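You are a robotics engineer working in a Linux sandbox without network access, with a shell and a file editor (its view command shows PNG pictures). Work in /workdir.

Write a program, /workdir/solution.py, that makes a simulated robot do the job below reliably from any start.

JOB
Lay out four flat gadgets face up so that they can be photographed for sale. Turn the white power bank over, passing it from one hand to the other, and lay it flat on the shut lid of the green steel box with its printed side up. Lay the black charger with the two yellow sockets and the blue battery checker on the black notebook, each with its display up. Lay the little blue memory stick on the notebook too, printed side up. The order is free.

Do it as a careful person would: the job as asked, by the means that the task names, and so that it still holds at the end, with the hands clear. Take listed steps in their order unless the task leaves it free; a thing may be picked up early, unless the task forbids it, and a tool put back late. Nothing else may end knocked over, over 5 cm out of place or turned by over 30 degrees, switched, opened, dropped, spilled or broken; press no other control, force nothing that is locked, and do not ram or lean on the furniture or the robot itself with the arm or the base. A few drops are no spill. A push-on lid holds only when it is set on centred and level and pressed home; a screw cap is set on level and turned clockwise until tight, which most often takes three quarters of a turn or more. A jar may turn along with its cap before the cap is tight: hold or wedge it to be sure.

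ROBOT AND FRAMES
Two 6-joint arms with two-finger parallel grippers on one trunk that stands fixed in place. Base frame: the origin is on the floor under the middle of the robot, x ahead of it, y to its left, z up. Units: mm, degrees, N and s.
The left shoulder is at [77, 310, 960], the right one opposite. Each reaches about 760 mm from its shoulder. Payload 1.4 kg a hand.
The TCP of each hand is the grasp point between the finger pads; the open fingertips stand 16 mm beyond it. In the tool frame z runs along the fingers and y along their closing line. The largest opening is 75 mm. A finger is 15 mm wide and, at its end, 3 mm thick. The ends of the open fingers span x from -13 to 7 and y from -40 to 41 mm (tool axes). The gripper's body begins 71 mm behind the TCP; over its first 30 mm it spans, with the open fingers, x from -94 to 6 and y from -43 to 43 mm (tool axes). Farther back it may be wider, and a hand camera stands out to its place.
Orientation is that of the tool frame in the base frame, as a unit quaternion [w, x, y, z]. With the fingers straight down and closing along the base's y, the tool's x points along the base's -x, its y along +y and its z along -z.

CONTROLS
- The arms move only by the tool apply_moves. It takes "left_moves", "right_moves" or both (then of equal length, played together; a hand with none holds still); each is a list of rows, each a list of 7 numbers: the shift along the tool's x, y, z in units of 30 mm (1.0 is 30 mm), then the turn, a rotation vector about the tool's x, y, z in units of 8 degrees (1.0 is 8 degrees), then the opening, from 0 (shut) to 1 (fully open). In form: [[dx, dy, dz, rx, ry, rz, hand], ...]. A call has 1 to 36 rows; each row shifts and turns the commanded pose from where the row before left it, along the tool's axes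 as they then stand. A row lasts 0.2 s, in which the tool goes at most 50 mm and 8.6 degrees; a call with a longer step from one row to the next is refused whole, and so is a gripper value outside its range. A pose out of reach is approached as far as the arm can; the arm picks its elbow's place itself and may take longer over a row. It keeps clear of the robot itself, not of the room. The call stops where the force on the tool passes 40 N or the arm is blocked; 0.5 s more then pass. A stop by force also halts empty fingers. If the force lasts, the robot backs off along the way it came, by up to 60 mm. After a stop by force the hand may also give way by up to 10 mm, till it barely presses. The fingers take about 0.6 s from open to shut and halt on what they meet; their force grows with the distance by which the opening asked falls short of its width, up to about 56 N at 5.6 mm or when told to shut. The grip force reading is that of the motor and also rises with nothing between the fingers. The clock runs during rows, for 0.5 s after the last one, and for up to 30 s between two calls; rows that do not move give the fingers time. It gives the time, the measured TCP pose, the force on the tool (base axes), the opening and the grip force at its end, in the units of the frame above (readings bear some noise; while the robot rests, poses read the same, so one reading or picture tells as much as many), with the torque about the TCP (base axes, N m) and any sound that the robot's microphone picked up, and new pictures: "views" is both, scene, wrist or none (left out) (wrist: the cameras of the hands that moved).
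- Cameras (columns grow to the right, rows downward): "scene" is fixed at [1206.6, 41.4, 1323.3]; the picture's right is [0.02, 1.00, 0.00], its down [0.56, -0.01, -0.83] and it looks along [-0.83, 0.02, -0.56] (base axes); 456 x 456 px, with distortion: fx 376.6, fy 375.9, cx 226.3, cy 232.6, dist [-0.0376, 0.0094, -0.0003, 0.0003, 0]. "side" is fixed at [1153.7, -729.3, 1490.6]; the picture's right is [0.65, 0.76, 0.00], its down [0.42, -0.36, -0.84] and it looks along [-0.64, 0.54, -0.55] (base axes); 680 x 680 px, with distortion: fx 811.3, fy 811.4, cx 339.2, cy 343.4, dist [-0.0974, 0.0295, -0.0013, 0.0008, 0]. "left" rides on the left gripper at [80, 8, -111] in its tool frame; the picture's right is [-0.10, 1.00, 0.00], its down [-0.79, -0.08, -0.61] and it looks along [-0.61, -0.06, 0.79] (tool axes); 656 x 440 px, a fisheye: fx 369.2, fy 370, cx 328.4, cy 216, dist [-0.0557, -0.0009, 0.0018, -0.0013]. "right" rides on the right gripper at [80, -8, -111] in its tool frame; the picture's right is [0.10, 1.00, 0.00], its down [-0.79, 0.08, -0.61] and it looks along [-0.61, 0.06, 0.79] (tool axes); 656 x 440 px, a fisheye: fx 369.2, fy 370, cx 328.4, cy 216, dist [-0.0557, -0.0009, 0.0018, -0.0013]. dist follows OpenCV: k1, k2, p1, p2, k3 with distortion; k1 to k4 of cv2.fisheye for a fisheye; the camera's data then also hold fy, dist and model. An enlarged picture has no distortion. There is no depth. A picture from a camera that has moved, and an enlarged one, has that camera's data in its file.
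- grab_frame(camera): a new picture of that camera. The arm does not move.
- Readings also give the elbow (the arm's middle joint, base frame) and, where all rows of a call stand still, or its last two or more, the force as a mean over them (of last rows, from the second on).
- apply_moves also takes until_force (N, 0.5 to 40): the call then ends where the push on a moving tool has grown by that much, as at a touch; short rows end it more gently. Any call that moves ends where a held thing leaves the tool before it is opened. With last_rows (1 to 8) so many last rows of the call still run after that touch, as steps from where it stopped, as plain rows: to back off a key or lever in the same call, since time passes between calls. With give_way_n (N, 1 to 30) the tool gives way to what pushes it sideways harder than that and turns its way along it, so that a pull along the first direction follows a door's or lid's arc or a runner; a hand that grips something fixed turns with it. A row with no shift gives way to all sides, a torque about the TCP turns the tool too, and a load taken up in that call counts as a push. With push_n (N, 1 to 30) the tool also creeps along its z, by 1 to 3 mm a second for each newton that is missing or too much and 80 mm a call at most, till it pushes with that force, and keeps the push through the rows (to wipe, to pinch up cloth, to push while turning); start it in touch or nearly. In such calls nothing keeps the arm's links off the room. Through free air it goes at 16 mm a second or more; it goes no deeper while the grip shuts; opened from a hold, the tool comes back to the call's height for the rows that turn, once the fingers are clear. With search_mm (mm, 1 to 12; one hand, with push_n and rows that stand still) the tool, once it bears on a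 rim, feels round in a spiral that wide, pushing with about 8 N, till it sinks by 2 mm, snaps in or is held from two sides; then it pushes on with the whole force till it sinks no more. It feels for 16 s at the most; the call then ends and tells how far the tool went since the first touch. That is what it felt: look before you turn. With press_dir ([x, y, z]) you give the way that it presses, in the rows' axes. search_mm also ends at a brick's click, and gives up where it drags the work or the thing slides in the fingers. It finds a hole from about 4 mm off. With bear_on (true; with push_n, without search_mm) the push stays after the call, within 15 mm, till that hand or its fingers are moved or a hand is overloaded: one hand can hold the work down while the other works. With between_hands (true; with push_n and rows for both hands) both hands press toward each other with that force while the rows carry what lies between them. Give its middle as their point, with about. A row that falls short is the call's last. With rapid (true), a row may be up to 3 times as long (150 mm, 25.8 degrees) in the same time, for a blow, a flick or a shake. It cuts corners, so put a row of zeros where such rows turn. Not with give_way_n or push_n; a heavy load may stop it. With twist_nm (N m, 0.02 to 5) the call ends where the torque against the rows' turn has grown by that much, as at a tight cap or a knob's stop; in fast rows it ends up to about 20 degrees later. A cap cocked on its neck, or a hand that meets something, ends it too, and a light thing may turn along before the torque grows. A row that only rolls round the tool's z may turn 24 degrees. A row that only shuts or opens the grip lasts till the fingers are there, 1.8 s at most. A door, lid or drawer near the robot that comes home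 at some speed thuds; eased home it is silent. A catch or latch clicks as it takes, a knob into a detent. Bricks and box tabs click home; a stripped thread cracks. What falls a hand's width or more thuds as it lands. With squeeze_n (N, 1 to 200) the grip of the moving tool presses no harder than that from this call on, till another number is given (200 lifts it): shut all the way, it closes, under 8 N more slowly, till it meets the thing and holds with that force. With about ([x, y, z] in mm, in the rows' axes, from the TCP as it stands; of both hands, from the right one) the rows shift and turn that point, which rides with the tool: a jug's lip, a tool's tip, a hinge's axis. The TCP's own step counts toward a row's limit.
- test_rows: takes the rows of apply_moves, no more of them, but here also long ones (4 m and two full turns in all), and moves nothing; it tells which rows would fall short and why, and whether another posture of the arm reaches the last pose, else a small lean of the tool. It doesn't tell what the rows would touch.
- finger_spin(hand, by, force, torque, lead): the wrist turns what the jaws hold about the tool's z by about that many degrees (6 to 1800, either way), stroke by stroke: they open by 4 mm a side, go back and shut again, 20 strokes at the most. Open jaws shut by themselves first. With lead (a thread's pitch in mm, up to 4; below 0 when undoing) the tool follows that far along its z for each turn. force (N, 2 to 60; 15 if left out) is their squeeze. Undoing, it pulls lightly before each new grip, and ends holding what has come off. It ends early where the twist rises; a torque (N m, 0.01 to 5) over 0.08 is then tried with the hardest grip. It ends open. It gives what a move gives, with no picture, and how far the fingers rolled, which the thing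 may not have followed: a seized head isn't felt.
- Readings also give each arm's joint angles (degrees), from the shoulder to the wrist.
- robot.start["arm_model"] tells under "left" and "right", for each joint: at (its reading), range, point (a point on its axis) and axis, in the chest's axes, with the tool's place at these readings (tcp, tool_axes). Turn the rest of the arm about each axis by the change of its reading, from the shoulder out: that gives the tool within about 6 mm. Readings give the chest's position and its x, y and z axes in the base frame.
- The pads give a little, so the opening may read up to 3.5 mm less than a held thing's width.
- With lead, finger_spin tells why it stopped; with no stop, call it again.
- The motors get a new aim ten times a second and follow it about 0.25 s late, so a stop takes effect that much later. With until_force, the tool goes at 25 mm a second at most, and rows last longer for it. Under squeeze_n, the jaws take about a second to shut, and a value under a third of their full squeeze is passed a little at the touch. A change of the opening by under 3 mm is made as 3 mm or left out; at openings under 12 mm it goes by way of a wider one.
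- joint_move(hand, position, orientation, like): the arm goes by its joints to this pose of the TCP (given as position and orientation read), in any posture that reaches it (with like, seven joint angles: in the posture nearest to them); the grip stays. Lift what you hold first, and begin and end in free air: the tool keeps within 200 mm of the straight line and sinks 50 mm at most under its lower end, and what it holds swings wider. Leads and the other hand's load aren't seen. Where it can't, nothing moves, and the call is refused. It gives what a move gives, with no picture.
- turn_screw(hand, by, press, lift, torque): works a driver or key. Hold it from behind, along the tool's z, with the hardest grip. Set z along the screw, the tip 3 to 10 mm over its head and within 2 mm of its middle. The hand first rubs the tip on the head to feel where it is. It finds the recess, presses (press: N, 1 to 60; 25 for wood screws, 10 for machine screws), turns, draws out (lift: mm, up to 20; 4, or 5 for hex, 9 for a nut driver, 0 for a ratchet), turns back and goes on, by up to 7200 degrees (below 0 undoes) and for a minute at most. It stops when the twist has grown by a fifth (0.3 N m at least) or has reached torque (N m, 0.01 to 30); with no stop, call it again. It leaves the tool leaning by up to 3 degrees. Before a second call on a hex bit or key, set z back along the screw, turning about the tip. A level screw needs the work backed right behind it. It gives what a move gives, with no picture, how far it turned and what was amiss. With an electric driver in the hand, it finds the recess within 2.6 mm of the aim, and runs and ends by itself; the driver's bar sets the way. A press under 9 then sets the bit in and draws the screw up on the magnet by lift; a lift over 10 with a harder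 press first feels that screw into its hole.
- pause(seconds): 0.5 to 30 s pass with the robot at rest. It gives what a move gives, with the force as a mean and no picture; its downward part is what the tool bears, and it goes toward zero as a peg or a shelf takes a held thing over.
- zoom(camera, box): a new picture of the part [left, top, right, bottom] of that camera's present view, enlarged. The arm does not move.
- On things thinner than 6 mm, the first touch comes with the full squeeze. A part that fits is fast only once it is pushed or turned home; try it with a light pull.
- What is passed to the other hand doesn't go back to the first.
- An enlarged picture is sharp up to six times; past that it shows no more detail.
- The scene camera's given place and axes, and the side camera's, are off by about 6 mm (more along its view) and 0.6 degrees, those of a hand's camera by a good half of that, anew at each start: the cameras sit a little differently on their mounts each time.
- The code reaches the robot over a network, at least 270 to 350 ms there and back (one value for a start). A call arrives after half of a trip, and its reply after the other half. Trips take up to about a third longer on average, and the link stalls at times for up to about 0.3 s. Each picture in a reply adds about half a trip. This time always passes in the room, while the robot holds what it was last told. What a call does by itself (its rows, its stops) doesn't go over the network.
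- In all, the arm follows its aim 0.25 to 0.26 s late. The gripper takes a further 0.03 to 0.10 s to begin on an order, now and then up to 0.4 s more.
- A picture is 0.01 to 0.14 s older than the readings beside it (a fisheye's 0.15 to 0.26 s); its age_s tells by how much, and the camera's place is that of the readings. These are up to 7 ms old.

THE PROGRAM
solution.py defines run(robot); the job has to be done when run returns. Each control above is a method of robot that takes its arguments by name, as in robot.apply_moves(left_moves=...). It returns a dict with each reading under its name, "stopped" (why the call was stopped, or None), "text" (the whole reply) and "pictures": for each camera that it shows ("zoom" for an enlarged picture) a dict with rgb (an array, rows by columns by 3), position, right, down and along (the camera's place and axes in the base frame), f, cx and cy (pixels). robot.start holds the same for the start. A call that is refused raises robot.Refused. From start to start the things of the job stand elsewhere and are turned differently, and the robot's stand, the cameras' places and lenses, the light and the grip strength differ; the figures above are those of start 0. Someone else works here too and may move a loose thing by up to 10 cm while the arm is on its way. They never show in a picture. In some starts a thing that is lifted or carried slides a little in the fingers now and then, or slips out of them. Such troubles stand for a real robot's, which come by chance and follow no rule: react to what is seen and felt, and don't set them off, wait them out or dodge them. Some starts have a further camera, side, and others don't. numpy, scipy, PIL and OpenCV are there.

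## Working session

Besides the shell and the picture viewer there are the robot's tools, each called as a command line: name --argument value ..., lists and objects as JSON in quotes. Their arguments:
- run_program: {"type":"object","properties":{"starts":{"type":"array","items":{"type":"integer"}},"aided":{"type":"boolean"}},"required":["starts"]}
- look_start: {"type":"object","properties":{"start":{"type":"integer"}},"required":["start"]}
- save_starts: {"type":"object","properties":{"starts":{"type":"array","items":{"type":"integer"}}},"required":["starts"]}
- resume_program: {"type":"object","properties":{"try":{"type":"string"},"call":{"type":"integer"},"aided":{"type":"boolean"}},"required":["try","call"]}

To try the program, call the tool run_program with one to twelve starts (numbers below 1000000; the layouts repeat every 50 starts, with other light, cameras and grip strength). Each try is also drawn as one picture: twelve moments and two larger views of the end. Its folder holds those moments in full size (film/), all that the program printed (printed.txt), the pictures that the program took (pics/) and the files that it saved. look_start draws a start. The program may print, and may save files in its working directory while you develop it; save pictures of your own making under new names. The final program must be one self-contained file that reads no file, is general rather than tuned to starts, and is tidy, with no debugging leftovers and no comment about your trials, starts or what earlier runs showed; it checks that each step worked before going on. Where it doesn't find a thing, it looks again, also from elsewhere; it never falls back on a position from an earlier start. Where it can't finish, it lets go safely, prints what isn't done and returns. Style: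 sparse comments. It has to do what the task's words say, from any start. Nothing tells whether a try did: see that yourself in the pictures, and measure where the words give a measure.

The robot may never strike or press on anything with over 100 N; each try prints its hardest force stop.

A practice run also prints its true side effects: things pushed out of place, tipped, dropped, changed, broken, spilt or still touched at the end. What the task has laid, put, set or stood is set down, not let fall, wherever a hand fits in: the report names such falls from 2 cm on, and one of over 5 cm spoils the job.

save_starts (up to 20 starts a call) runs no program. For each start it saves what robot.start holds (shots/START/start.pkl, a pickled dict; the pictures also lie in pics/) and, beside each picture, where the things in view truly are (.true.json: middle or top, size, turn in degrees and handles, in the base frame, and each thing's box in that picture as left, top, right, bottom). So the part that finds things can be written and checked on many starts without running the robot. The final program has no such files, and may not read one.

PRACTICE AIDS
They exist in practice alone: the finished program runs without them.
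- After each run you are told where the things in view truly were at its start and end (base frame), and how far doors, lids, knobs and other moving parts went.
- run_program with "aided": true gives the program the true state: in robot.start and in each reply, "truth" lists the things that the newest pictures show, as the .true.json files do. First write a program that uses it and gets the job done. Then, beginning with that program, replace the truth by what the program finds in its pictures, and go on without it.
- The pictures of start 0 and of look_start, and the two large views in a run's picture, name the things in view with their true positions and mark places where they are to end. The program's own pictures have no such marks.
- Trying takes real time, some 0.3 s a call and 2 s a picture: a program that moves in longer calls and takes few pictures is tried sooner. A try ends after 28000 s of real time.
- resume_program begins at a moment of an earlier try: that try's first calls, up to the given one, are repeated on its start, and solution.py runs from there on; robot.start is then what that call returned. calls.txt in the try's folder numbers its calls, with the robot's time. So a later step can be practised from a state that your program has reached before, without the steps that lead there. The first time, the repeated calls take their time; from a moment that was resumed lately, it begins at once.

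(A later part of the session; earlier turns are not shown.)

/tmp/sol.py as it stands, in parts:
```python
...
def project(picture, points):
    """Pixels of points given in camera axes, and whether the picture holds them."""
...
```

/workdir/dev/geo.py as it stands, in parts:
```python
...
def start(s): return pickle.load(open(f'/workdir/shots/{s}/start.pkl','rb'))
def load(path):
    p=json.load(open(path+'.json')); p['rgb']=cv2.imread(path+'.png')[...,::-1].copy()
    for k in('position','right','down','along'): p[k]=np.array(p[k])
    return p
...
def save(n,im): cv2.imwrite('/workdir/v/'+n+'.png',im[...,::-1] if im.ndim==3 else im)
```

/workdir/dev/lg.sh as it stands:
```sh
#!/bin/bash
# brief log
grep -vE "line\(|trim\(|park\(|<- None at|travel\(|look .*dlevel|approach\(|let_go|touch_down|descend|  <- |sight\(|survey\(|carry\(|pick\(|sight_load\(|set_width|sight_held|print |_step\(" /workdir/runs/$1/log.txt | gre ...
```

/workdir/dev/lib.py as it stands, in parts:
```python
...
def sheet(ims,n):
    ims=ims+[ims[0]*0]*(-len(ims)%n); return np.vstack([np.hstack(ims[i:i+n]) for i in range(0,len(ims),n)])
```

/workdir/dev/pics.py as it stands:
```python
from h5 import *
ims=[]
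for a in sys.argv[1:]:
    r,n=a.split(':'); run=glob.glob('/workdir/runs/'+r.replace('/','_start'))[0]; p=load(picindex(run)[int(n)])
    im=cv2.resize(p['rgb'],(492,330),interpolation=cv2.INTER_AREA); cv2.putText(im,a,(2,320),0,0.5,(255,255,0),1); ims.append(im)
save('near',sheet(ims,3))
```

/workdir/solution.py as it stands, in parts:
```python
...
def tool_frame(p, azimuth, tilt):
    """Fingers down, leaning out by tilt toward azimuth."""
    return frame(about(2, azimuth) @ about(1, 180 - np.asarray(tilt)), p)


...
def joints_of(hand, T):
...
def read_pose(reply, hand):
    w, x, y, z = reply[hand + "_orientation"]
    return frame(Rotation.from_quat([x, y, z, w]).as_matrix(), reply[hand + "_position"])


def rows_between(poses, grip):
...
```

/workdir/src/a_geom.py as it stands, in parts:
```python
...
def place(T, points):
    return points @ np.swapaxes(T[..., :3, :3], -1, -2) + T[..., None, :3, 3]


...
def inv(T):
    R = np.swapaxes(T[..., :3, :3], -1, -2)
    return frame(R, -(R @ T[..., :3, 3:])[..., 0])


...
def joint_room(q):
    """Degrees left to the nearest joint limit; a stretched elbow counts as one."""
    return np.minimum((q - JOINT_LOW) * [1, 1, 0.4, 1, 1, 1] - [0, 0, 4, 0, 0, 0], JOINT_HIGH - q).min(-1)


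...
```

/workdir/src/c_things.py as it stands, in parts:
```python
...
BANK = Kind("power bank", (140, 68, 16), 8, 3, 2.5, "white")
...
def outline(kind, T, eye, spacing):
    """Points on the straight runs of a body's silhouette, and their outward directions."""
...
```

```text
truly, at the start (base frame, mm): power bank middle [379.0, 42.0, 728.0], turned 87.0 degrees; battery box lid middle [369.0, 198.0, 792.0], turned to -0.0 degrees (shut 0.0, open 105.0); black dual charger middle [299.0, -350.0, 736.0], turned 128.0 degrees; notebook middle [541.0, -97.0, 726.0], turned -79.0 degrees; blue battery checker middle [312.0, -95.0, 729.0], turned 172.0 degrees; usb stick middle [403.0, -430.0, 724.0], turned 95.0 degrees; lid middle [535.0, 580.0, 930.0], turned -90.0 degrees; mug middle [535.0, 460.0, 767.0], turned 30.0 degrees; water bottle middle [535.0, 580.0, 826.0], turned -90.0 degrees; dual charger start key middle [280.0, -317.0, 753.0], slid to -0.0 (shut 0.0, open 2.0); sponge middle [535.0, 350.0, 736.0]; dual charger current roller middle [265.0, -329.0, 751.0], turned to -0.0 degrees (shut 0.0, open 360.0); dual charger right socket middle [314.0, -321.0, 734.0], slid to -0.0 (shut 0.0, open 0.0); dual charger left socket middle [331.0, -343.0, 734.0], slid to -0.0 (shut 0.0, open 0.0); green steel battery box middle [370.0, 194.0, 757.0], turned 0.0 degrees; blue flight battery middle [551.0, 228.0, 733.0], turned 3.0 degrees
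truly, at the end (base frame, mm): power bank middle [363.0, 205.0, 801.0], turned -90.0 degrees; battery box lid middle [369.0, 198.0, 792.0], turned to -0.0 degrees (shut 0.0, open 105.0); black dual charger middle [581.0, -122.0, 749.0], turned -168.0 degrees; notebook middle [541.0, -97.0, 726.0], turned -79.0 degrees; blue battery checker middle [482.0, -136.0, 742.0], turned -79.0 degrees; usb stick middle [502.0, -66.0, 737.0], turned -169.0 degrees; battery box catch middle [370.0, 117.0, 799.0], turned to 0.0 degrees (shut 0.0, open 90.0); green steel battery box middle [370.0, 194.0, 757.0], turned 0.0 degrees; battery checker socket middle [458.0, -140.0, 742.0], slid to -0.0 (shut 0.0, open 0.0); sponge middle [535.0, 350.0, 736.0]; mug middle [535.0, 460.0, 767.0], turned 30.0 degrees; kitchen scale middle [330.0, -600.0, 729.0], turned -90.0 degrees; blue flight battery middle [551.0, 228.0, 733.0], turned 3.0 degrees; steel parts dish middle [555.0, -335.0, 741.0], turned -90.0 degrees; dual charger current roller middle [547.0, -143.0, 764.0], turned to -0.0 degrees (shut 0.0, open 360.0); green flight battery middle [551.0, 162.0, 733.0], turned -2.0 degrees
truly, parts that move: battery box lid turns from 0 (shut) to 105 (open) degrees: -0 at the start, -0 to -0 on the way, -0 at the end; dual charger start key slides from 0 (shut) to 2 (open) mm: -0 at the start, -0 to -0 on the way, -0 at the end; dual charger current roller turns from 0 (shut) to 360 (open) degrees: -0 at the start, -0 to -0 on the way, -0 at the end; dual charger right socket slides from 0 (shut) to 0 (open) mm: -0 at the start, -0 to 0.3 on the way, -0 at the end; dual charger left socket slides from 0 (shut) to 0 (open) mm: -0 at the start, -0 to 0.3 on the way, -0 at the end;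 battery box catch turns from 0 (shut) to 90 (open) degrees: 0 at the start, 0 to 0 on the way, 0 at the end; battery checker socket slides from 0 (shut) to 0 (open) mm: -0 at the start, -0 to 0.3 on the way, -0 at the end; dual charger store key slides from 0 (shut) to 2 (open) mm: -0 at the start, -0 to -0 on the way, -0 at the end
Done: all four things lie in their places.
calls 147 t 226

start 167: the program ran to its end; ended at 288 s after 186 calls; force stops 0; side effects: none; picture: runs/018_start167/film.png
truly, at the start (base frame, mm): power bank middle [475.0, 120.0, 728.0], turned 105.0 degrees; battery box lid middle [469.0, 248.0, 792.0], turned to -0.0 degrees (shut 0.0, open 105.0); black dual charger middle [342.0, -118.0, 736.0], turned 103.0 degrees; notebook middle [590.0, -120.0, 726.0], turned -90.0 degrees; blue battery checker middle [502.0, 39.0, 729.0], turned -46.0 degrees; usb stick middle [397.0, -320.0, 724.0], turned 5.0 degrees; dual charger start key middle [339.0, -80.0, 753.0], slid to -0.0 (shut 0.0, open 2.0); dual charger store key middle [348.0, -78.0, 753.0], slid to -0.0 (shut 0.0, open 2.0); dual charger current roller middle [320.0, -84.0, 751.0], turned to -0.0 degrees (shut 0.0, open 360.0); dual charger left socket middle [374.0, -126.0, 734.0], slid to -0.0 (shut 0.0, open 0.0); dual charger right socket middle [368.0, -98.0, 734.0], slid to -0.0 (shut 0.0, open 0.0); dual charger power inlet middle [309.0, -105.0, 734.0], slid to -0.0 (shut 0.0, open 0.0); battery checker socket middle [484.0, 23.0, 729.0], slid to -0.0 (shut 0.0, open 0.0); battery box catch middle [470.0, 167.0, 799.0], turned to 0.0 degrees (shut 0.0, open 90.0); steel parts dish middle [655.0, -285.0, 741.0], turned -90.0 degrees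; green steel battery box middle [470.0, 244.0, 757.0], turned 0.0 degrees
truly, at the end (base frame, mm): power bank middle [466.0, 253.0, 801.0], turned -91.0 degrees; battery box lid middle [469.0, 248.0, 792.0], turned to -0.0 degrees (shut 0.0, open 105.0); black dual charger middle [620.0, -145.0, 749.0], turned 0.0 degrees; notebook middle [590.0, -120.0, 726.0], turned -90.0 degrees; blue battery checker middle [521.0, -142.0, 742.0], turned 90.0 degrees; usb stick middle [534.0, -79.0, 737.0], turned 0.0 degrees; battery box catch middle [470.0, 167.0, 799.0], turned to 0.0 degrees (shut 0.0, open 90.0); green steel battery box middle [470.0, 244.0, 757.0], turned 0.0 degrees; kitchen scale tare button middle [344.0, -605.0, 739.0], slid to -0.0 (shut 0.0, open 2.0); kitchen scale middle [430.0, -550.0, 729.0], turned -90.0 degrees; battery checker socket middle [545.0, -142.0, 742.0], slid to -0.0 (shut 0.0, open 0.0)
truly, parts that move: battery box lid turns from 0 (shut) to 105 (open) degrees: -0 at the start, -0 to -0 on the way, -0 at the end; dual charger start key slides from 0 (shut) to 2 (open) mm: -0 at the start, -0 to -0 on the way, -0 at the end; dual charger store key slides from 0 (shut) to 2 (open) mm: -0 at the start, -0 to -0 on the way, -0 at the end; dual charger current roller turns from 0 (shut) to 360 (open) degrees: -0 at the start, -0 to -0 on the way, -0 at the end; dual charger left socket slides from 0 (shut) to 0 (open) mm: -0 at the start, -0 to 0.3 on the way, -0 at the end; dual charger right socket slides from 0 (shut) to 0 (open) mm: -0 at the start, -0 to 0.3 on the way, -0 at the end; dual charger power inlet slides from 0 (shut) to 0 (open) mm: -0 at the start, -0 to -0 on the way, -0 at the end; battery checker socket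 slides from 0 (shut) to 0 (open) mm: -0 at the start, -0 to 0.3 on the way, -0 at the end
Setback: the memory stick was moved
Done: all four things lie in their places.
calls 186 t 284

start 168: the program ran to its end; ended at 263 s after 163 calls; force stops 0; side effects: none; picture: runs/018_start168/film.png
truly, at the start (base frame, mm): power bank middle [379.0, 92.0, 728.0], turned 87.0 degrees; battery box lid middle [369.0, 248.0, 792.0], turned to -0.0 degrees (shut 0.0, open 105.0); black dual charger middle [257.0, -249.0, 736.0], turned 29.0 degrees; notebook middle [510.0, -46.0, 726.0], turned 86.0 degrees; blue battery checker middle [281.0, 2.0, 729.0], turned -170.0 degrees; usb stick middle [343.0, -385.0, 724.0], turned 140.0 degrees; battery box catch middle [370.0, 167.0, 799.0], turned to 0.0 degrees (shut 0.0, open 90.0); dual charger store key middle [297.0, -243.0, 753.0], slid to -0.0 (shut 0.0, open 2.0); dual charger start key middle [293.0, -235.0, 753.0], slid to -0.0 (shut 0.0, open 2.0); dual charger current roller middle [283.0, -218.0, 751.0], turned to -0.0 degrees (shut 0.0, open 360.0); dual charger right socket middle [283.0, -268.0, 734.0], slid to -0.0 (shut 0.0, open 0.0); dual charger power inlet middle [260.0, -214.0, 734.0], slid to -0.0 (shut 0.0, open 0.0); battery checker socket middle [277.0, 26.0, 729.0], slid to -0.0 (shut 0.0, open 0.0); dual charger left socket middle [259.0, -282.0, 734.0], slid to -0.0 (shut 0.0, open 0.0); steel parts dish middle [555.0, -285.0, 741.0], turned -90.0 degrees; green steel battery box middle [370.0, 244.0, 757.0], turned 0.0 degrees
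truly, at the end (base frame, mm): power bank middle [369.0, 256.0, 801.0], turned -90.0 degrees; battery box lid middle [369.0, 248.0, 792.0], turned to -0.0 degrees (shut 0.0, open 105.0); black dual charger middle [570.0, -58.0, 749.0], turned -94.0 degrees; notebook middle [510.0, -46.0, 726.0], turned 86.0 degrees; blue battery checker middle [453.0, -53.0, 742.0], turned -94.0 degrees; usb stick middle [510.0, -60.0, 737.0], turned -94.0 degrees; battery box catch middle [370.0, 167.0, 799.0], turned to 0.0 degrees (shut 0.0, open 90.0); green steel battery box middle [370.0, 244.0, 757.0], turned 0.0 degrees; kitchen scale middle [330.0, -550.0, 729.0], turned -90.0 degrees; kitchen scale tare button middle [244.0, -605.0, 739.0], slid to -0.0 (shut 0.0, open 2.0); battery checker socket middle [428.0, -51.0, 742.0], slid to -0.0 (shut 0.0, open 0.0); blue flight battery middle [551.0, 278.0, 733.0], turned 3.0 degrees; sponge middle [535.0, 400.0, 736.0]; green flight battery middle [551.0, 212.0, 733.0], turned -2.0 degrees; steel parts dish middle [555.0, -285.0, 741.0], turned -90.0 degrees; mug middle [535.0, 510.0, 767.0], turned 30.0 degrees
truly, parts that move: battery box lid turns from 0 (shut) to 105 (open) degrees: -0 at the start, -0 to -0 on the way, -0 at the end; battery box catch turns from 0 (shut) to 90 (open) degrees: 0 at the start, 0 to 0 on the way, 0 at the end; dual charger store key slides from 0 (shut) to 2 (open) mm: -0 at the start, -0 to -0 on the way, -0 at the end; dual charger start key slides from 0 (shut) to 2 (open) mm: -0 at the start, -0 to -0 on the way, -0 at the end; dual charger current roller turns from 0 (shut) to 360 (open) degrees: -0 at the start, -0 to -0 on the way, -0 at the end; dual charger right socket slides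 from 0 (shut) to 0 (open) mm: -0 at the start, -0 to 0.3 on the way, -0 at the end; dual charger power inlet slides from 0 (shut) to 0 (open) mm: -0 at the start, -0 to 0.3 on the way, -0 at the end; battery checker socket slides from 0 (shut) to 0 (open) mm: -0 at the start, -0 to 0.3 on the way, -0 at the end
Done: all four things lie in their places.
calls 163 t 258
```

```bash
cd /workdir && grep -E "print power" runs/018_start156/log.txt | awk '{printf "%s:%s:%s ", $1, $(NF-1), $NF}'; echo; dev/lg.sh 018_start156 150 | tail -48 | head -36; grep -n "pass_over" -A40 runs/018_start156/log.txt | grep -E "held|pass_over" | cut -c1-150
```

```text
11:False:0.001 33:False:0.001 58:False:0.001 84:False:0.001 111:False:0.001 129:False:0.000 152:False:0.025 193:True:0.001 201:True:0.000 209:True:0.002 217:True:0.001 225:True:0.001 233:True:0.001 241:True:0.001 
57 settle checker [583.0 -138.3 742.0 y-96.9] -> ([582.3 -138.2 742.0 y-97.3], 0.67)
57 settle charger [364.2 -247.5 736.5 y-56.0] -> ([364.8 -247.4 736.5 y-56.4], 0.50)
57 settle memory stick [470.2 -397.7 724.5 y-24.0] -> ([472.4 -401.5 724.5 y-21.3], 0.21)
59 plan_gadget((left, right), (charger, memory stick)) -> Carry(memory stick,right,cost 0.8,to [523.9 -143.8 737.5 y83.1],grasp <-3.0 0.0 12.5 az-0.0 
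61 settle memory stick [470.2 -397.7 724.5 y-24.0] -> ([468.8 -400.3 724.5 y-23.8], 1.00)
63 settle memory stick [470.2 -397.7 724.5 y-23.8] -> ([470.4 -397.6 724.5 y-24.2], 1.00)
68 lay(right, [523.9 -143.8 737.5 y83.1], notebook)
70 follow_support(right, notebook)
71 settle notebook [578.8 -90.0 726.5 y83.1] -> ([578.9 -90.2 726.5 y82.9], 0.90)
85 plan_gadget((left, right), (charger)) -> Carry(charger,right,cost 3.1,to [591.1 -37.3 749.5 y-7.1],grasp <10.9 0.0 6.6 az-0.0 t-34.0 r0.0>,notebook
87 settle charger [364.2 -247.5 736.5 y-56.0] -> ([365.4 -246.1 736.5 y-55.4], 1.07)
89 settle charger [364.2 -247.5 736.5 y-55.4] -> ([364.3 -248.9 736.5 y-55.4], 0.96)
93 lay(right, [591.1 -37.3 749.5 y-7.1], notebook)
95 follow_support(right, notebook)
96 settle notebook [578.5 -90.2 726.5 y82.9] -> ([578.1 -90.5 726.5 y82.8], 0.85)
112 plan_slide((right), power bank) -> (right, <428.6 83.5 752.6 az-60.0 t10.0 r0.0>, [-20. -20.   0.]) 
112 slide(power bank, right, <428.6 83.5 752.6 az-60.0 t10.0 r0.0>, [-20. -20.   0.])
114 settle power bank [427.3 85.7 728.0 y177.3] -> ([426.8 87.1 728.0 y177.2], 0.98)
116 settle power bank [427.3 85.7 728.0 y177.2] -> ([427.2 86.4 728.0 y177.2], 0.95)
132 settle power bank [409.7 75.9 728.0 y177.4] -> ([409.6 73.7 728.0 y177.3], 0.89)
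134 settle power bank [409.7 75.9 728.0 y177.3] -> ([411.9 75.0 728.0 y177.4], 0.82)
136 settle power bank [409.7 75.9 728.0 y177.4] -> ([420.4 75.6 728.0 y177.4], 0.79)
140 pass_over(power bank)
140 plan_pass(power bank, right, ([-28.6  -0.   -9.3] [ -52.6   -0.  -172.1]), left, <14.2 0.0 10.1 az-0.0 t-25.0 r0.0>) -> ([ 400. -140.  930.] [-89.
141 STOPPED stopped in row 13 (right hand): the held thing left the tool; the commanded pose is now the measured one
141 !! travel: Setback the right arm was stopped: stopped in row 13 (right hand): the held thing left the tool; the commanded pose is now the measured
141 !! pass_over: Setback the right arm was stopped: stopped in row 13 (right hand): the held thing left the tool; the commanded pose is now the measu
141 recover()
151 settle power bank [409.7 75.9 728.0 y177.4] -> ([404.9 78.6 728.0 y-179.6], 0.13)
155 settle power bank [369.3 80.9 728.0 y99.9] -> ([370.2 82.9 728.0 y100.4], 0.99)
161 settle power bank [369.3 80.9 728.0 y100.4] -> ([369.3 81.4 728.0 y100.4], 0.97)
165 pass_over(power bank)
165 plan_pass(power bank, right, ([-26.2  -0.  -10.3] [ 31.3   0.  177.3]), left, <14.2 0.0 10.1 az-0.0 t-25.0 r0.0>) -> ([400. -20. 910.] [-87.8  23.
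168 held [ 0.7  2.   3.2 -0.1 -3.2  0.9] 0.80
170 held [ 1.2 -0.6 -1.2 -0.1 -0.3 -0.4] 0.73
172 held [ 0.4  0.  -0.3  0.2 -0.1  0. ] 0.78
266: 140  217.1     pass_over(power bank)
269- 141  221.8         STOPPED stopped in row 13 (right hand): the held thing left the tool; the commanded pose is now the measured one
270- 141  221.8         !! travel: Setback the right arm was stopped: stopped in row 13 (right hand): the held thing left the tool; the commanded pose
271: 141  221.8       !! pass_over: Setback the right arm was stopped: stopped in row 13 (right hand): the held thing left the tool; the commanded pos
272- 141  221.8     !! bank_step: Setback the right arm was stopped: stopped in row 13 (right hand): the held thing left the tool; the commanded pose 
310: 165  254.2     pass_over(power bank)
317- 168  266.5       held [ 0.7  2.   3.2 -0.1 -3.2  0.9] 0.80
320- 170  269.9       held [ 1.2 -0.6 -1.2 -0.1 -0.3 -0.4] 0.73
323- 172  272.6       held [ 0.4  0.  -0.3  0.2 -0.1  0. ] 0.78
```

View /workdir/runs/018_start156/film.png

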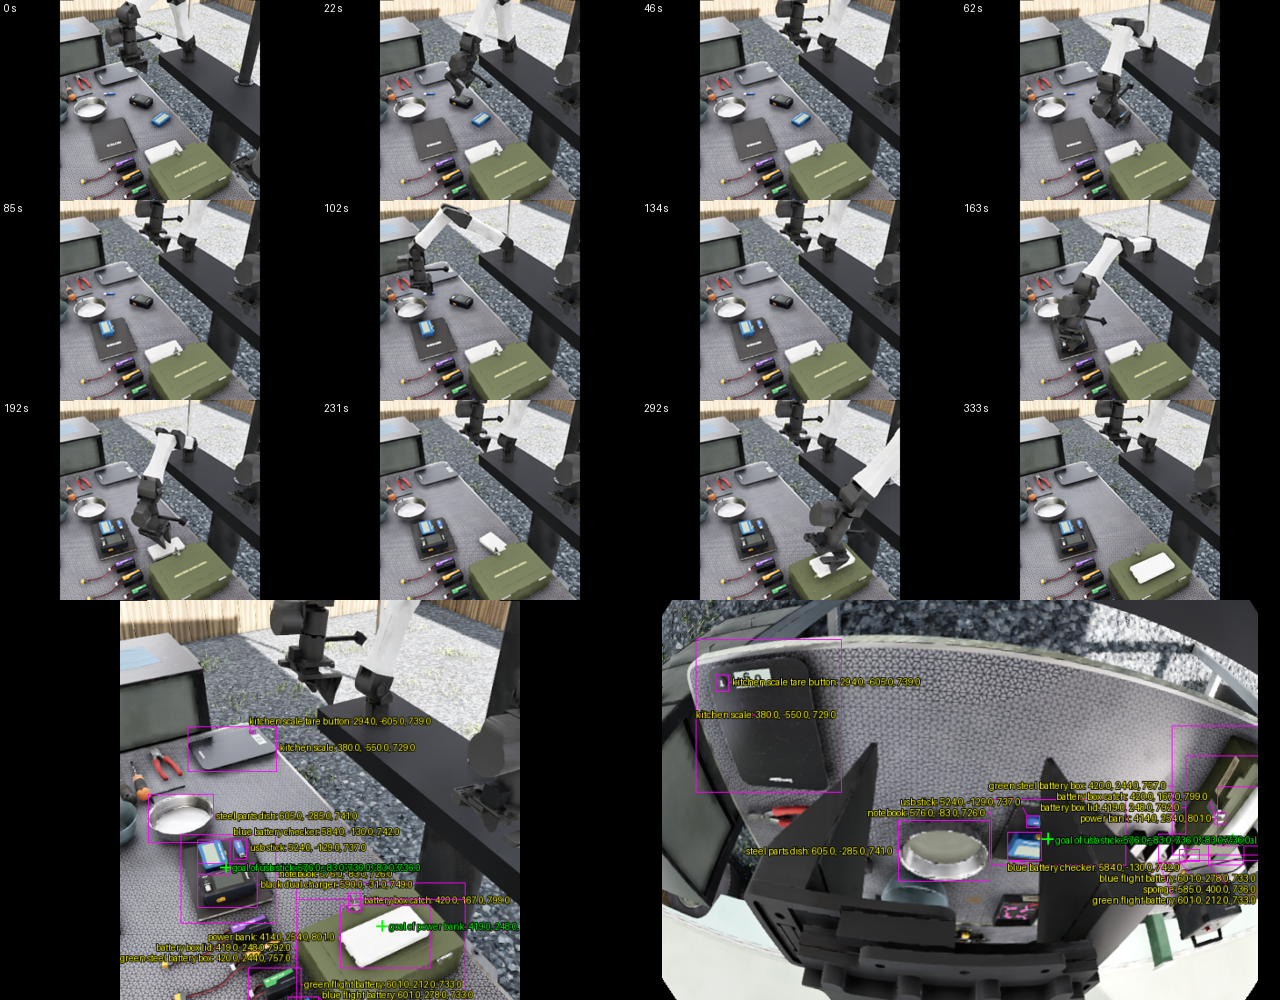

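```bash
cd /workdir/dev && python3 pics.py 018/156:152 018/156:155 018/156:161 018/156:168 018/156:172 018/156:193; cd ..; for s in 160 161 165; do echo == $s; dev/lg.sh 018_start$s 170 | grep -vE "settle (notebook|box)|follow_support|register" | grep -B9 -A6 "!!" | head -42; done
```

```text
== 160
== 161
== 165
112 settle memory stick [518.8 -5.3 737.5 y2.0] -> ([518.8 -5.3 737.5 y1.9], 0.61)
116 settle power bank [380.6 131.4 728.0 y-0.3] -> ([382.1 131.7 728.0 y-0.4], 0.90)
122 settle power bank [380.6 131.4 728.0 y-0.4] -> ([390.3 131.0 728.0 y-0.4], 0.83)
126 pass_over(power bank)
126 plan_pass(power bank, right, ([-28.8  -0.  -10.3] [ 52.6   0.  172.1]), left, <14.2 0.0 10.1 az-0.0 t-25.0 r0.0>) -> ([ 480. -140.  850.] [-89.4  11.8  11.8]) 
129 held [-9.4 -1.6 -3.3 -0.2  0.9  1. ] 0.62
131 held [-0.3  0.2  0.1 -0.2  0.1 -0.1] 0.58
137 held [ 1.8 -0.4  2.4  0.2 -0.7 -0. ] 0.60
141 held [ 0.1 -0.3  0.3 -0.2  0.8 -0.5] 0.61
144 !! pass_over: Setback the left hand's grip on the power bank missed
144 recover()
147 set_aside(right, False)
147 lay(right, [405.0 -75.0 728.0 y80.0], None, False)
163 settle memory stick [518.8 -5.3 737.5 y2.0] -> ([518.8 -5.3 737.5 y1.9], 0.61)
167 settle power bank [403.5 -73.0 728.0 y79.8] -> ([404.2 -73.4 728.0 y79.8], 0.68)
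170 settle power bank [403.5 -73.0 728.0 y79.8] -> ([403.2 -72.9 728.0 y79.8], 0.50)
```

View /workdir/v/near.png

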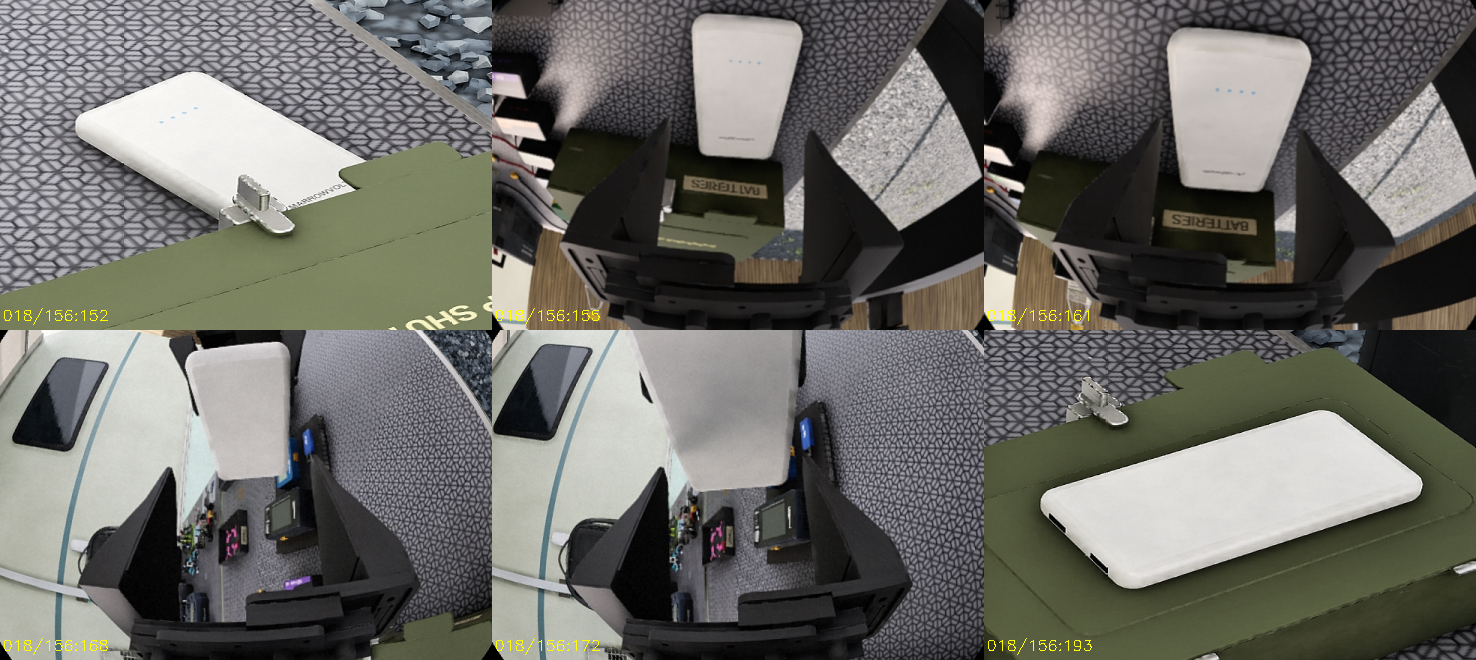

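```bash
cd /workdir; grep -B26 -m1 "!! approach" runs/018_start160/log.txt | cut -c1-200 | sed -E 's/^ *([0-9]+) +[0-9.]+ +/\1 /'; echo; grep -B14 -m1 "!! lay" runs/018_start161/log.txt | cut -c1-200| sed -E 's/^ *([0-9]+) +[0-9.]+ +/\1 /'; echo; sed -n '/^ 126 .*pass_over/,/recover/p' runs/018_start165/log.txt | cut -c1-220| sed -E 's/^ *([0-9]+) +[0-9.]+ +/\1 /' | tail -22; dev/lg.sh 018_start160 130 | grep -E "plan_|slide|lay"
```

```text
207 line(right, <317.0 134.2 759.0 az-2.8 t-20.0 r0.0>) -> None at <316.4 133.8 779.1 az-3.0 t-20.0 r-0.1> w74.2 F[-1.7 -3.4 -0.3]
207 trim(right, <317.0 134.2 759.0 az-2.8 t-20.0 r0.0>, [3.  1.  3.  1.2 1.2 1.2], 4) -> None [ 6.3  0.5 19.2 -0.2 -0.  -0.2]
207 sight(right, power bank, True)
208 look right dlevel [-0.1 -0.   0.  -0. ]
208 settle power bank [343.2 132.9 728.0 y-2.8] -> ([341.8 133.1 728.0 y-2.8], 0.90)
208 <- 0.00 [343.2 132.9 728.0 y-2.8] hand <316.3 133.6 779.0 az-3.0 t-20.0 r-0.1> res [-1.2 -0.2 -0.9 -0.2  0.1 -0.1]
209 line(right, <317.0 134.2 759.0 az-2.8 t-20.0 r0.0>, 12) -> None at <316.7 133.7 779.5 az-3.2 t-20.0 r-0.1> w74.2 F[-0.7 -1.2 -1. ]
210 line(right, <317.0 134.2 759.0 az-2.8 t-20.0 r0.0>) -> None at <317.1 133.9 779.0 az-2.8 t-19.9 r-0.1> w74.2 F[-0.1  2.2  0.2]
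211 line(right, <317.0 134.2 759.0 az-2.8 t-20.0 r0.0>) -> None at <316.6 134.2 779.4 az-2.7 t-19.9 r-0.0> w74.2 F[ 1.4  1.2 -0.6]
212 line(right, <317.0 134.2 759.0 az-2.8 t-20.0 r0.0>) -> None at <317.4 134.9 779.7 az-2.8 t-20.1 r0.1> w74.2 F[ 0.2 -0.5  0.1]
213 line(right, <317.0 134.2 759.0 az-2.8 t-20.0 r0.0>) -> None at <318.2 135.2 780.9 az-2.9 t-20.2 r0.2> w74.2 F[-3.7 -7.2 -0.5]
213 trim(right, <317.0 134.2 759.0 az-2.8 t-20.0 r0.0>, [3.  1.  3.  1.2 1.2 1.2], 4) -> None [ 8.6 -1.  20.1  0.2  0.2 -0.2]
213 sight(right, power bank, True)
214 look right dlevel [-0.1  0.  -0.   0.1]
214 settle power bank [343.2 132.9 728.0 y-2.8] -> ([342.8 132.6 728.0 y-2.8], 0.90)
214 <- 0.00 [343.2 132.9 728.0 y-2.8] hand <318.2 135.8 780.8 az-2.8 t-20.2 r0.2> res [-1.2  0.4 -0.9 -0.1  0.1  0. ]
215 line(right, <317.0 134.2 759.0 az-2.8 t-20.0 r0.0>, 12) -> None at <316.3 134.8 777.9 az-2.6 t-20.1 r-0.1> w74.2 F[ -3.7 -10.2   0.3]
216 line(right, <317.0 134.2 759.0 az-2.8 t-20.0 r0.0>) -> None at <317.5 135.1 778.6 az-2.8 t-20.1 r0.2> w74.2 F[1.2 1.9 0.2]
217 line(right, <317.0 134.2 759.0 az-2.8 t-20.0 r0.0>) -> None at <315.7 132.1 775.4 az-2.8 t-19.8 r-0.3> w74.2 F[ 0.2 -0.2 -1.5]
218 line(right, <317.0 134.2 759.0 az-2.8 t-20.0 r0.0>) -> None at <317.1 133.0 777.2 az-2.7 t-20.0 r-0.2> w74.2 F[-2.1 -5.3 -1. ]
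219 line(right, <317.0 134.2 759.0 az-2.8 t-20.0 r0.0>) -> None at <317.6 135.4 780.4 az-2.8 t-20.1 r0.1> w74.2 F[-3.6 -7.4 -1. ]
219 trim(right, <317.0 134.2 759.0 az-2.8 t-20.0 r0.0>, [3.  1.  3.  1.2 1.2 1.2], 4) -> None [ 7.8 -1.2 19.9  0.1  0.1 -0. ]
219 sight(right, power bank, True)
220 look right dlevel [ 0.2  0.  -0.  -0. ]
220 settle power bank [343.2 132.9 728.0 y-2.8] -> ([342.7 133.1 728.0 y-2.8], 0.90)
220 <- 0.00 [343.2 132.9 728.0 y-2.8] hand <317.7 135.3 780.6 az-2.8 t-20.1 r0.1> res [-1.1  0.3 -0.6 -0.1  0.1  0. ]
220 !! approach: Setback the right hand doesn't settle over the power bank

95 travel(right, <604.9 -40.2 780.5 az8.5 t-34.0 r0.0>)
96 <- None at <601.2 -42.2 776.0 az8.6 t-33.3 r0.2> w63.1 F[-3.2 -1.9 -0.2]
97 look right dlevel [-0.2 -0.1 -0.2  0.1]
97 follow_support(right, notebook)
98 settle notebook [603.4 -16.2 726.5 y-81.5] -> ([603.2 -16.3 726.5 y-81.6], 0.80)
98 <- [0.0 0.0 0.0 y0.0] 
98 trim(right, <604.9 -40.2 780.5 az8.5 t-34.0 r0.0>, (6, 4, 6, 2, 2, 2), 1) -> None [-5.6  1.6 -1.6  0.2 -0.6  0.1]
99 line(right, <604.9 -40.2 762.5 az8.5 t-34.0 r0.0>, 8) -> None at <606.0 -39.6 765.9 az8.5 t-33.9 r0.3> w63.1 F[-3.5 -3.2 -0.8]
99 trim(right, <604.9 -40.2 762.5 az8.5 t-34.0 r0.0>, (3, 2, 3, 1.20, 1.20, 1.20), 3) -> None [ 2.8 -0.5  2.2  0.3 -0.1 -0.2]
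99 touch_down(right, <604.9 -40.2 752.5 az8.5 t-34.0 r0.0>, 5)
100 line(right, <604.9 -40.2 747.5 az8.5 t-34.0 r0.0>, 4, None) -> None at <605.0 -39.8 759.7 az8.6 t-34.0 r0.2> w63.1 F[3.5 3.6 4.8]
101 line(right, <604.9 -40.2 754.7 az8.5 t-34.0 r0.0>, 4, <604.9 -40.2 747.5 az8.5 t-34.0 r0.0>) -> None at <605.2 -40.1 760.8 az8.6 t-34.1 r0.2> w63.1 F[4.9 2.2 0.1]
101 <- <604.9 -40.2 754.7 az8.5 t-34.0 r0.0> at <605.2 -40.1 760.8 az8.6 t-34.1 r0.2> w63.1 F[4.9 2.2 0.1]
102 line(right, <604.9 -40.2 782.7 az8.5 t-34.0 r0.0>, 9, <604.9 -40.2 754.7 az8.5 t-34.0 r0.0>) -> None at <603.5 -40.9 779.7 az8.5 t-33.4 r-0.0> w63.1 F[-0.4  0.  -4.5]
102 !! lay: Setback the charger doesn't come down flat

130 trim(left, ([485.2 -87.8 849.4] [ -42.2  122.6 -116.7]), [6.  2.  5.  2.4 2.4 2.4], 1) -> None [ 0.7  0.1 -0.3 -0.1 -0.1 -0.5]
131 held [-0.3  0.2  0.1 -0.2  0.1 -0.1] 0.58
132 line(left, ([ 484.4 -109.7  849.5] [ -42.1  122.4 -117. ]), 8) -> None at ([ 485.3 -109.1  848. ] [ -41.6  122.5 -116.9]) w74.9 F[-3.   2.6  2.5]
133 line(left, ([ 484.4 -109.7  849.5] [ -42.1  122.4 -117. ])) -> None at ([ 483.6 -109.7  848.2] [ -42.9  122.4 -116.6]) w74.9 F[ 5.3 -2.4 -6.2]
134 line(left, ([ 484.4 -109.7  849.5] [ -42.1  122.4 -117. ])) -> None at ([ 484.3 -109.7  850.8] [ -42.2  122.4 -117.1]) w74.9 F[-1.4  0.1 -2.1]
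135 line(left, ([ 484.4 -109.7  849.5] [ -42.1  122.4 -117. ])) -> None at ([ 484.2 -110.7  852.4] [ -41.8  121.9 -117.2]) w74.9 F[-4.6  2.8  3.7]
136 line(left, ([ 484.4 -109.7  849.5] [ -42.1  122.4 -117. ])) -> None at ([ 484.4 -108.8  847. ] [ -42.3  122.7 -117.1]) w74.9 F[-3.3  1.7  3. ]
136 trim(left, ([ 484.4 -109.7  849.5] [ -42.1  122.4 -117. ]), [3.  1.  2.5 1.2 1.2 1.2], 4) -> None [ 1.  -2.4  0.6  0.2 -0.2  0.2]
137 held [ 1.8 -0.4  2.4  0.2 -0.7 -0. ] 0.60
138 line(left, ([ 485.9 -107.2  849.5] [ -42.7  122.2 -116.1]), 8) -> None at ([ 485.3 -106.3  843.9] [ -43.1  122.6 -116. ]) w74.9 F[ 3.  -2.4 -3.7]
139 line(left, ([ 485.9 -107.2  849.5] [ -42.7  122.2 -116.1])) -> None at ([ 485.7 -106.7  848.3] [ -43.   122.4 -116.1]) w74.9 F[ 2.  -2.5 -3.2]
140 line(left, ([ 485.9 -107.2  849.5] [ -42.7  122.2 -116.1])) -> None at ([ 486.7 -107.   850.1] [ -42.9  122.3 -116. ]) w74.9 F[ 2.3 -1.5 -3.4]
140 trim(left, ([ 485.9 -107.2  849.5] [ -42.7  122.2 -116.1]), [3.  1.  2.5 1.2 1.2 1.2], 4) -> None [ 0.6  0.7 -0.1  0.1  0.1  0.1]
141 held [ 0.1 -0.3  0.3 -0.2  0.8 -0.5] 0.61
141 descend(left, ([ 486.1 -131.1  850.2] [ -41.5  122.1 -116.9]), [ 0.  1. -0.])
142 line(left, ([ 486.1 -131.1  850.2] [ -41.5  122.1 -116.9]), 5) -> None at ([ 491.4 -125.6  854.5] [ -41.7  121.2 -116.3]) w74.9 F[-3.9  5.3  3.6]
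143 line(left, ([ 486.  -136.6  850.3] [ -41.5  122.1 -116.9]), 4, ([ 486.1 -131.1  850.2] [ -41.5  122.1 -116.9])) -> None at ([ 493.6 -129.3  853.1] [ -42.1  121.2 -116.5]) w74.9 F[-3.5  6.6  3.6]
143 <- True at ([ 493.6 -129.3  853.1] [ -42.1  121.2 -116.5]) w74.9 F[-3.5  6.6  3.6]
144 set_width(left, 0) -> None at ([ 493.4 -130.7  846.2] [ -43.7  122.1 -115.3]) w0.0 F[-3.4  4.9  0.9]
144 !! pass_over: Setback the left hand's grip on the power bank missed
144 !! bank_step: Setback the left hand's grip on the power bank missed
144 recover()
12 plan_gadget((left, right), (charger, checker, memory stick)) -> Carry(charger,right,cost 2.7,to [434.3 -20.9 749.5 y-96.4],gras
20 lay(right, [434.3 -20.9 749.5 y-96.4], notebook)
37 plan_gadget((left, right), (checker, memory stick)) -> Carry(checker,left,cost 0.3,to [527.3 -1.0 742.0 y-6.4],grasp <-5.5 0.0 
45 lay(left, [527.3 -1.0 742.0 y-6.4], notebook)
65 plan_gadget((left, right), (memory stick)) -> Carry(memory stick,right,cost 0.0,to [501.4 -70.5 737.5 y-6.4],grasp <-4.9 0.0 13
75 lay(right, [501.4 -70.5 737.5 y-6.4], notebook)
91 plan_slide((right), power bank) -> (right, <384.5 135.6 752.6 az-60.0 t10.0 r0.0>, [-20. -10.   0.]) 
91 slide(power bank, right, <384.5 135.6 752.6 az-60.0 t10.0 r0.0>, [-20. -10.   0.])
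110 plan_slide((right), power bank) -> (right, <366.7 134.1 752.6 az-60.0 t10.0 r0.0>, [-20. -10.   0.]) 
110 slide(power bank, right, <366.7 134.1 752.6 az-60.0 t10.0 r0.0>, [-20. -10.   0.])
128 plan_slide((right), power bank) -> (right, <349.7 134.1 752.6 az-45.0 t10.0 r0.0>, [ 20. -10.   0.]) 
128 slide(power bank, right, <349.7 134.1 752.6 az-45.0 t10.0 r0.0>, [ 20. -10.   0.])
146 plan_slide((right), power bank) -> (right, <363.6 133.0 752.6 az-60.0 t10.0 r0.0>, [-20. -10.   0.]) 
146 slide(power bank, right, <363.6 133.0 752.6 az-60.0 t10.0 r0.0>, [-20. -10.   0.])
231 plan_slide((right), power bank) -> (right, <344.5 130.7 752.6 az-60.0 t10.0 r0.0>, [ 30. -10.   0.]) 
231 slide(power bank, right, <344.5 130.7 752.6 az-60.0 t10.0 r0.0>, [ 30. -10.   0.])
252 plan_slide((right), power bank) -> (right, <365.8 133.7 752.6 az-60.0 t10.0 r0.0>, [ 20. -20.   0.]) 
252 slide(power bank, right, <365.8 133.7 752.6 az-60.0 t10.0 r0.0>, [ 20. -20.   0.])
293 plan_pass(power bank, right, ([-25.1  -0.   -8.3] [ 52.6   0.  172.1]), left, <14.2 0.0 10.1 az-0.0 t-25.0 r0.0>) -> ([ 480. -
308 lay(left, [373.7 301.9 802.0 y-0.2], box)
```

```bash
cd /workdir; sed -n '/^  91 .*slide(/,/survey/p' runs/018_start160/log.txt | cut -c1-200| sed -E 's/^ *([0-9]+) +[0-9.]+ +/\1 /' | tail -16;  grep -E "^20[0-7] " runs/018_start160/calls.txt | cut -c1-250; cd dev; cat > t9.py <<'E'
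from h5 import *
R=pickle.load(open('/workdir/runs/018_start160/rec.pkl','rb'))
for r in R:
    if r['n'] in (197,199,200,205,207,213,219): print(r['n'],r['cmd'],r['q'],joint_room(r['q']))
ims=[]
for h in pickle.load(open('/workdir/runs/018_start165/held.pkl','rb'))[:4]:
    im=h['picture']['rgb'].copy(); rim,_=outline(BANK,h['out'],h['camera'][:3,3],4); uv,_=project(h['picture'],place(inv(h['camera']),rim))
    for u in uv: cv2.circle(im,(int(u[0]),int(u[1])),1,(255,0,0),-1)
    ims.append(im[:,60:600])
save('t9',sheet(ims,2))
E
python3 t9.py; sed -n '/def joints_of/,/^def between/p' ../src/a_geom.py | head -70
```

```text
94 line(right, <384.5 135.6 759.6 az-60.0 t10.0 r0.0>, 12) -> None at <383.4 134.9 758.6 az-59.9 t9.8 r-0.6> w34.2 F[-6.  -7.7  1.4]
94 trim(right, <384.5 135.6 759.6 az-60.0 t10.0 r0.0>, [3.  3.  3.  1.5 1.5 1.5], 4) -> None [ 0.2  1.2 -1.1 -0.6  0.2  0. ]
94 sight(right, power bank, True)
95 look right dlevel [-0.6 -0.   0.  -0. ]
95 settle power bank [383.2 137.8 728.0 y-2.8] -> ([382.8 138.9 728.0 y-2.8], 0.95)
95 <- 0.00 [383.2 137.8 728.0 y-2.8] hand <383.3 133.8 757.9 az-59.9 t9.7 r-0.6> res [-0.  -3.1 -1.2 -0.1  0.  -0. ]
95 <- <384.5 135.6 752.6 az-60.0 t10.0 r0.0> 
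95 touch_down(right, <384.5 135.6 752.6 az-60.0 t10.0 r0.0>, 24)
96 line(right, <384.5 135.6 728.6 az-60.0 t10.0 r0.0>, 4, None) -> None at <384.1 137.4 750.3 az-60.0 t10.8 r-0.0> w34.5 F[-1.4 -4.4  8. ]
96 <- <384.5 135.6 728.6 az-60.0 t10.0 r0.0> at <384.1 137.4 750.3 az-60.0 t10.8 r-0.0> w34.5 F[-1.4 -4.4  8. ]
97 line(right, <364.5 125.6 728.6 az-60.0 t10.0 r0.0>, 6, <384.5 135.6 728.6 az-60.0 t10.0 r0.0>) -> None at <382.4 138.1 752.9 az-60.9 t12.3 r4.0> w34.2 F[6.2 2.8 3.9]
98 line(right, <346.2 114.8 728.6 az-60.0 t10.0 r0.0>, 6, <364.5 125.6 728.6 az-60.0 t10.0 r0.0>) -> None at <366.9 134.3 753.9 az-61.0 t12.9 r5.5> w33.9 F[7.4 5.6 2.2]
99 line(right, <343.3 107.9 728.6 az-60.0 t10.0 r0.0>, 6, <346.2 114.8 728.6 az-60.0 t10.0 r0.0>) -> None at <360.9 128.7 753.5 az-60.9 t13.1 r5.2> w34.2 F[4.7 4.7 2.6]
100 line(right, <360.9 128.7 753.5 az-60.0 t10.0 r0.0>, 6, <343.3 107.9 728.6 az-60.0 t10.0 r0.0>) -> None at <361.5 128.2 753.7 az-60.5 t10.7 r-0.3> w34.2 F[-6.  -8.2  1.8]
101 line(right, <360.9 128.7 788.5 az-60.0 t10.0 r0.0>, 9, <360.9 128.7 753.5 az-60.0 t10.0 r0.0>) -> None at <361.0 127.3 787.6 az-60.3 t10.5 r-0.7> w34.2 F[-0.2  0.  -2. ]
101 survey()
200 318.0 s apply_moves
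201 320.1 s apply_moves
202 320.5 s grab_frame
203 322.9 s apply_moves
204 325.0 s apply_moves
205 327.1 s apply_moves
206 329.0 s apply_moves
207 331.1 s apply_moves
197 [ 63.29  60.49  63.5   45.79 -18.83  63.66] [ 62.51  56.74  59.81  50.31 -18.67  62.67] 14.419803801700134
199 [ 63.83  61.1   64.17  46.34 -18.97  64.58] [ 62.72  57.52  60.43  50.48 -18.66  63.03] 14.66711292921196
200 [ 64.05  61.31  64.74  45.8  -18.94  64.81] [ 62.86  57.6   61.37  50.13 -18.62  62.94] 15.045148261667439
205 [ 64.22  61.34  64.79  45.45 -19.    65.18] [ 63.13  57.82  62.2   49.07 -18.62  63.2 ] 15.375823621669092
207 [ 64.19  61.27  64.92  45.24 -19.05  65.11] [ 63.16  57.99  61.76  49.28 -18.72  63.68] 15.198328222313265
213 [ 64.18  61.13  65.18  44.91 -19.04  64.89] [ 63.07  57.98  61.34  49.21 -18.73  63.39] 15.033046234025601
219 [ 64.11  61.14  65.14  44.77 -19.01  65.13] [ 63.09  58.02  61.35  49.34 -18.69  63.44] 15.035098267346402
def joints_of(hand, T):
    R = T[..., :3, :3]
    w = T[..., :3, 3] - R @ WRIST - arm_root(hand)
    swing = np.degrees(np.arctan2(w[..., 1], w[..., 0]))
    M = about(2, -swing) @ R @ FLANGE.T
    pitch = np.arctan2(-M[..., 2, 0], M[..., 0, 0])
    out = np.hypot(w[..., 0], w[..., 1]) - SHOULDER - PALM * np.cos(pitch)
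    rise = w[..., 2] + PALM * np.sin(pitch)
    cosine = (out ** 2 + rise ** 2 - UPPER_ARM ** 2 - FOREARM ** 2) / (2 * UPPER_ARM * FOREARM)
    bend = np.arccos(np.clip(cosine, -1, 1))
    lift = np.degrees(np.arctan2(out, rise) - np.arctan2(FOREARM * np.sin(bend), UPPER_ARM + FOREARM * np.cos(bend)))
    elbow = np.degrees(bend) + FOREARM_BEND
    return stack(swing, lift, elbow, np.degrees(pitch) + 90 - lift - elbow,
                 np.degrees(np.arcsin(np.clip(M[..., 1, 0], -1, 1))),
                 np.degrees(np.arctan2(-M[..., 1, 2], M[..., 1, 1])))


def tool_of(hand, q):
    swing, lift, elbow, wrist, yaw, roll = np.moveaxis(q, -1, 0)
    angles = np.radians(stack(lift, lift + elbow - FOREARM_BEND, lift + elbow + wrist))
    lengths = np.array([UPPER_ARM, FOREARM, PALM])
    w = stack(SHOULDER + np.sin(angles) @ lengths, 0, np.cos(angles) @ lengths)
    R = about(2, swing) @ about(1, lift + elbow + wrist - 90) @ about(2, yaw) @ about(0, roll) @ FLANGE
    return frame(R, arm_root(hand) + (about(2, swing) @ w[..., None])[..., 0] + R @ WRIST)


def joint_room(q):
    """Degrees left to the nearest joint limit; a stretched elbow counts as one."""
    return np.minimum((q - JOINT_LOW) * [1, 1, 0.4, 1, 1, 1] - [0, 0, 4, 0, 0, 0], JOINT_HIGH - q).min(-1)


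def levers(q):
    """How far the hand's middle stands out from each joint that bears its weight, in metres."""
    lift, elbow, wrist = np.moveaxis(np.radians(q[..., 1:4]), -1, 0)
    hand = (PALM + 66) * np.sin(lift + elbow + wrist)
    fore = hand + FOREARM * np.sin(lift + elbow - np.radians(FOREARM_BEND))
    return stack(0, fore + UPPER_ARM * np.sin(lift), fore, hand, 0, 0) / 1000


def read_pose(reply, hand):
    w, x, y, z = reply[hand + "_orientation"]
    return frame(Rotation.from_quat([x, y, z, w]).as_matrix(), reply[hand + "_position"])


def rows_between(poses, grip):
    steps = np.linalg.norm(twist(poses[:-1], poses[1:]).reshape(-1, 2, 3), axis=2)
    counts = 1 + (steps / [48, 8.3]).max(1).astype(int)
    poses = np.concatenate([poses[:1], *(between(a, b, np.arange(1, n + 1) / n)
                                         for a, b, n in zip(poses, poses[1:], counts))])
    steps = inv(poses[:-1]) @ poses[1:]
    return np.c_[steps[:, :3, 3] / 30, turn_vector(steps[:, :3, :3]) / 8, np.full(len(steps), grip)].tolist()


def between(A, B, s):
```

View /workdir/v/t9.png

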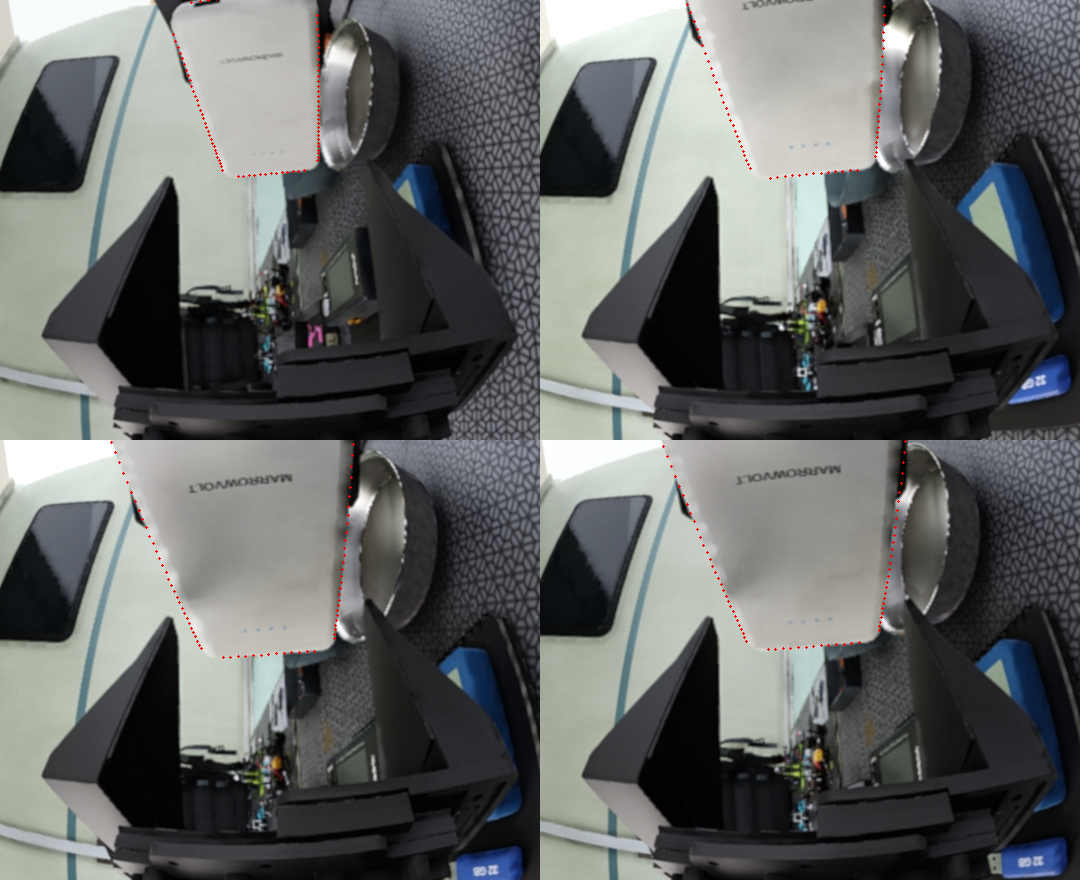

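```bash
cd /workdir; cat src/[a-f]_*.py > solution.py; cat >> solution.py <<'E'

def run(robot):
    np.set_printoptions(precision=1, suppress=True, linewidth=200)
    P = read_pose(robot.start, "right")
    print(P[:3, 3], robot.start["right_elbow"], robot.start["right_joint angles"])
    for x, y, z, az, t in ((317, 134, 750, -3, -20), (317, 134, 750, -3, 20), (317, 134, 750, -60, 10), (350, 134, 750, -3, -20), (317, 100, 750, -3, -20), (270, 60, 750, 0, 0)):
        T = tool_frame(np.array([x, y, z]) + P[:3, 3] - [316.4, 133.8, 779.1], az, t)
        r = robot.test_rows(right_moves=rows_between(np.array([P, T]), 1.0))
        print((x, y, z, az, t), joints_of("right", T), r["text"][:420])
    print(r.keys())
E
```

```text
(no output)
```

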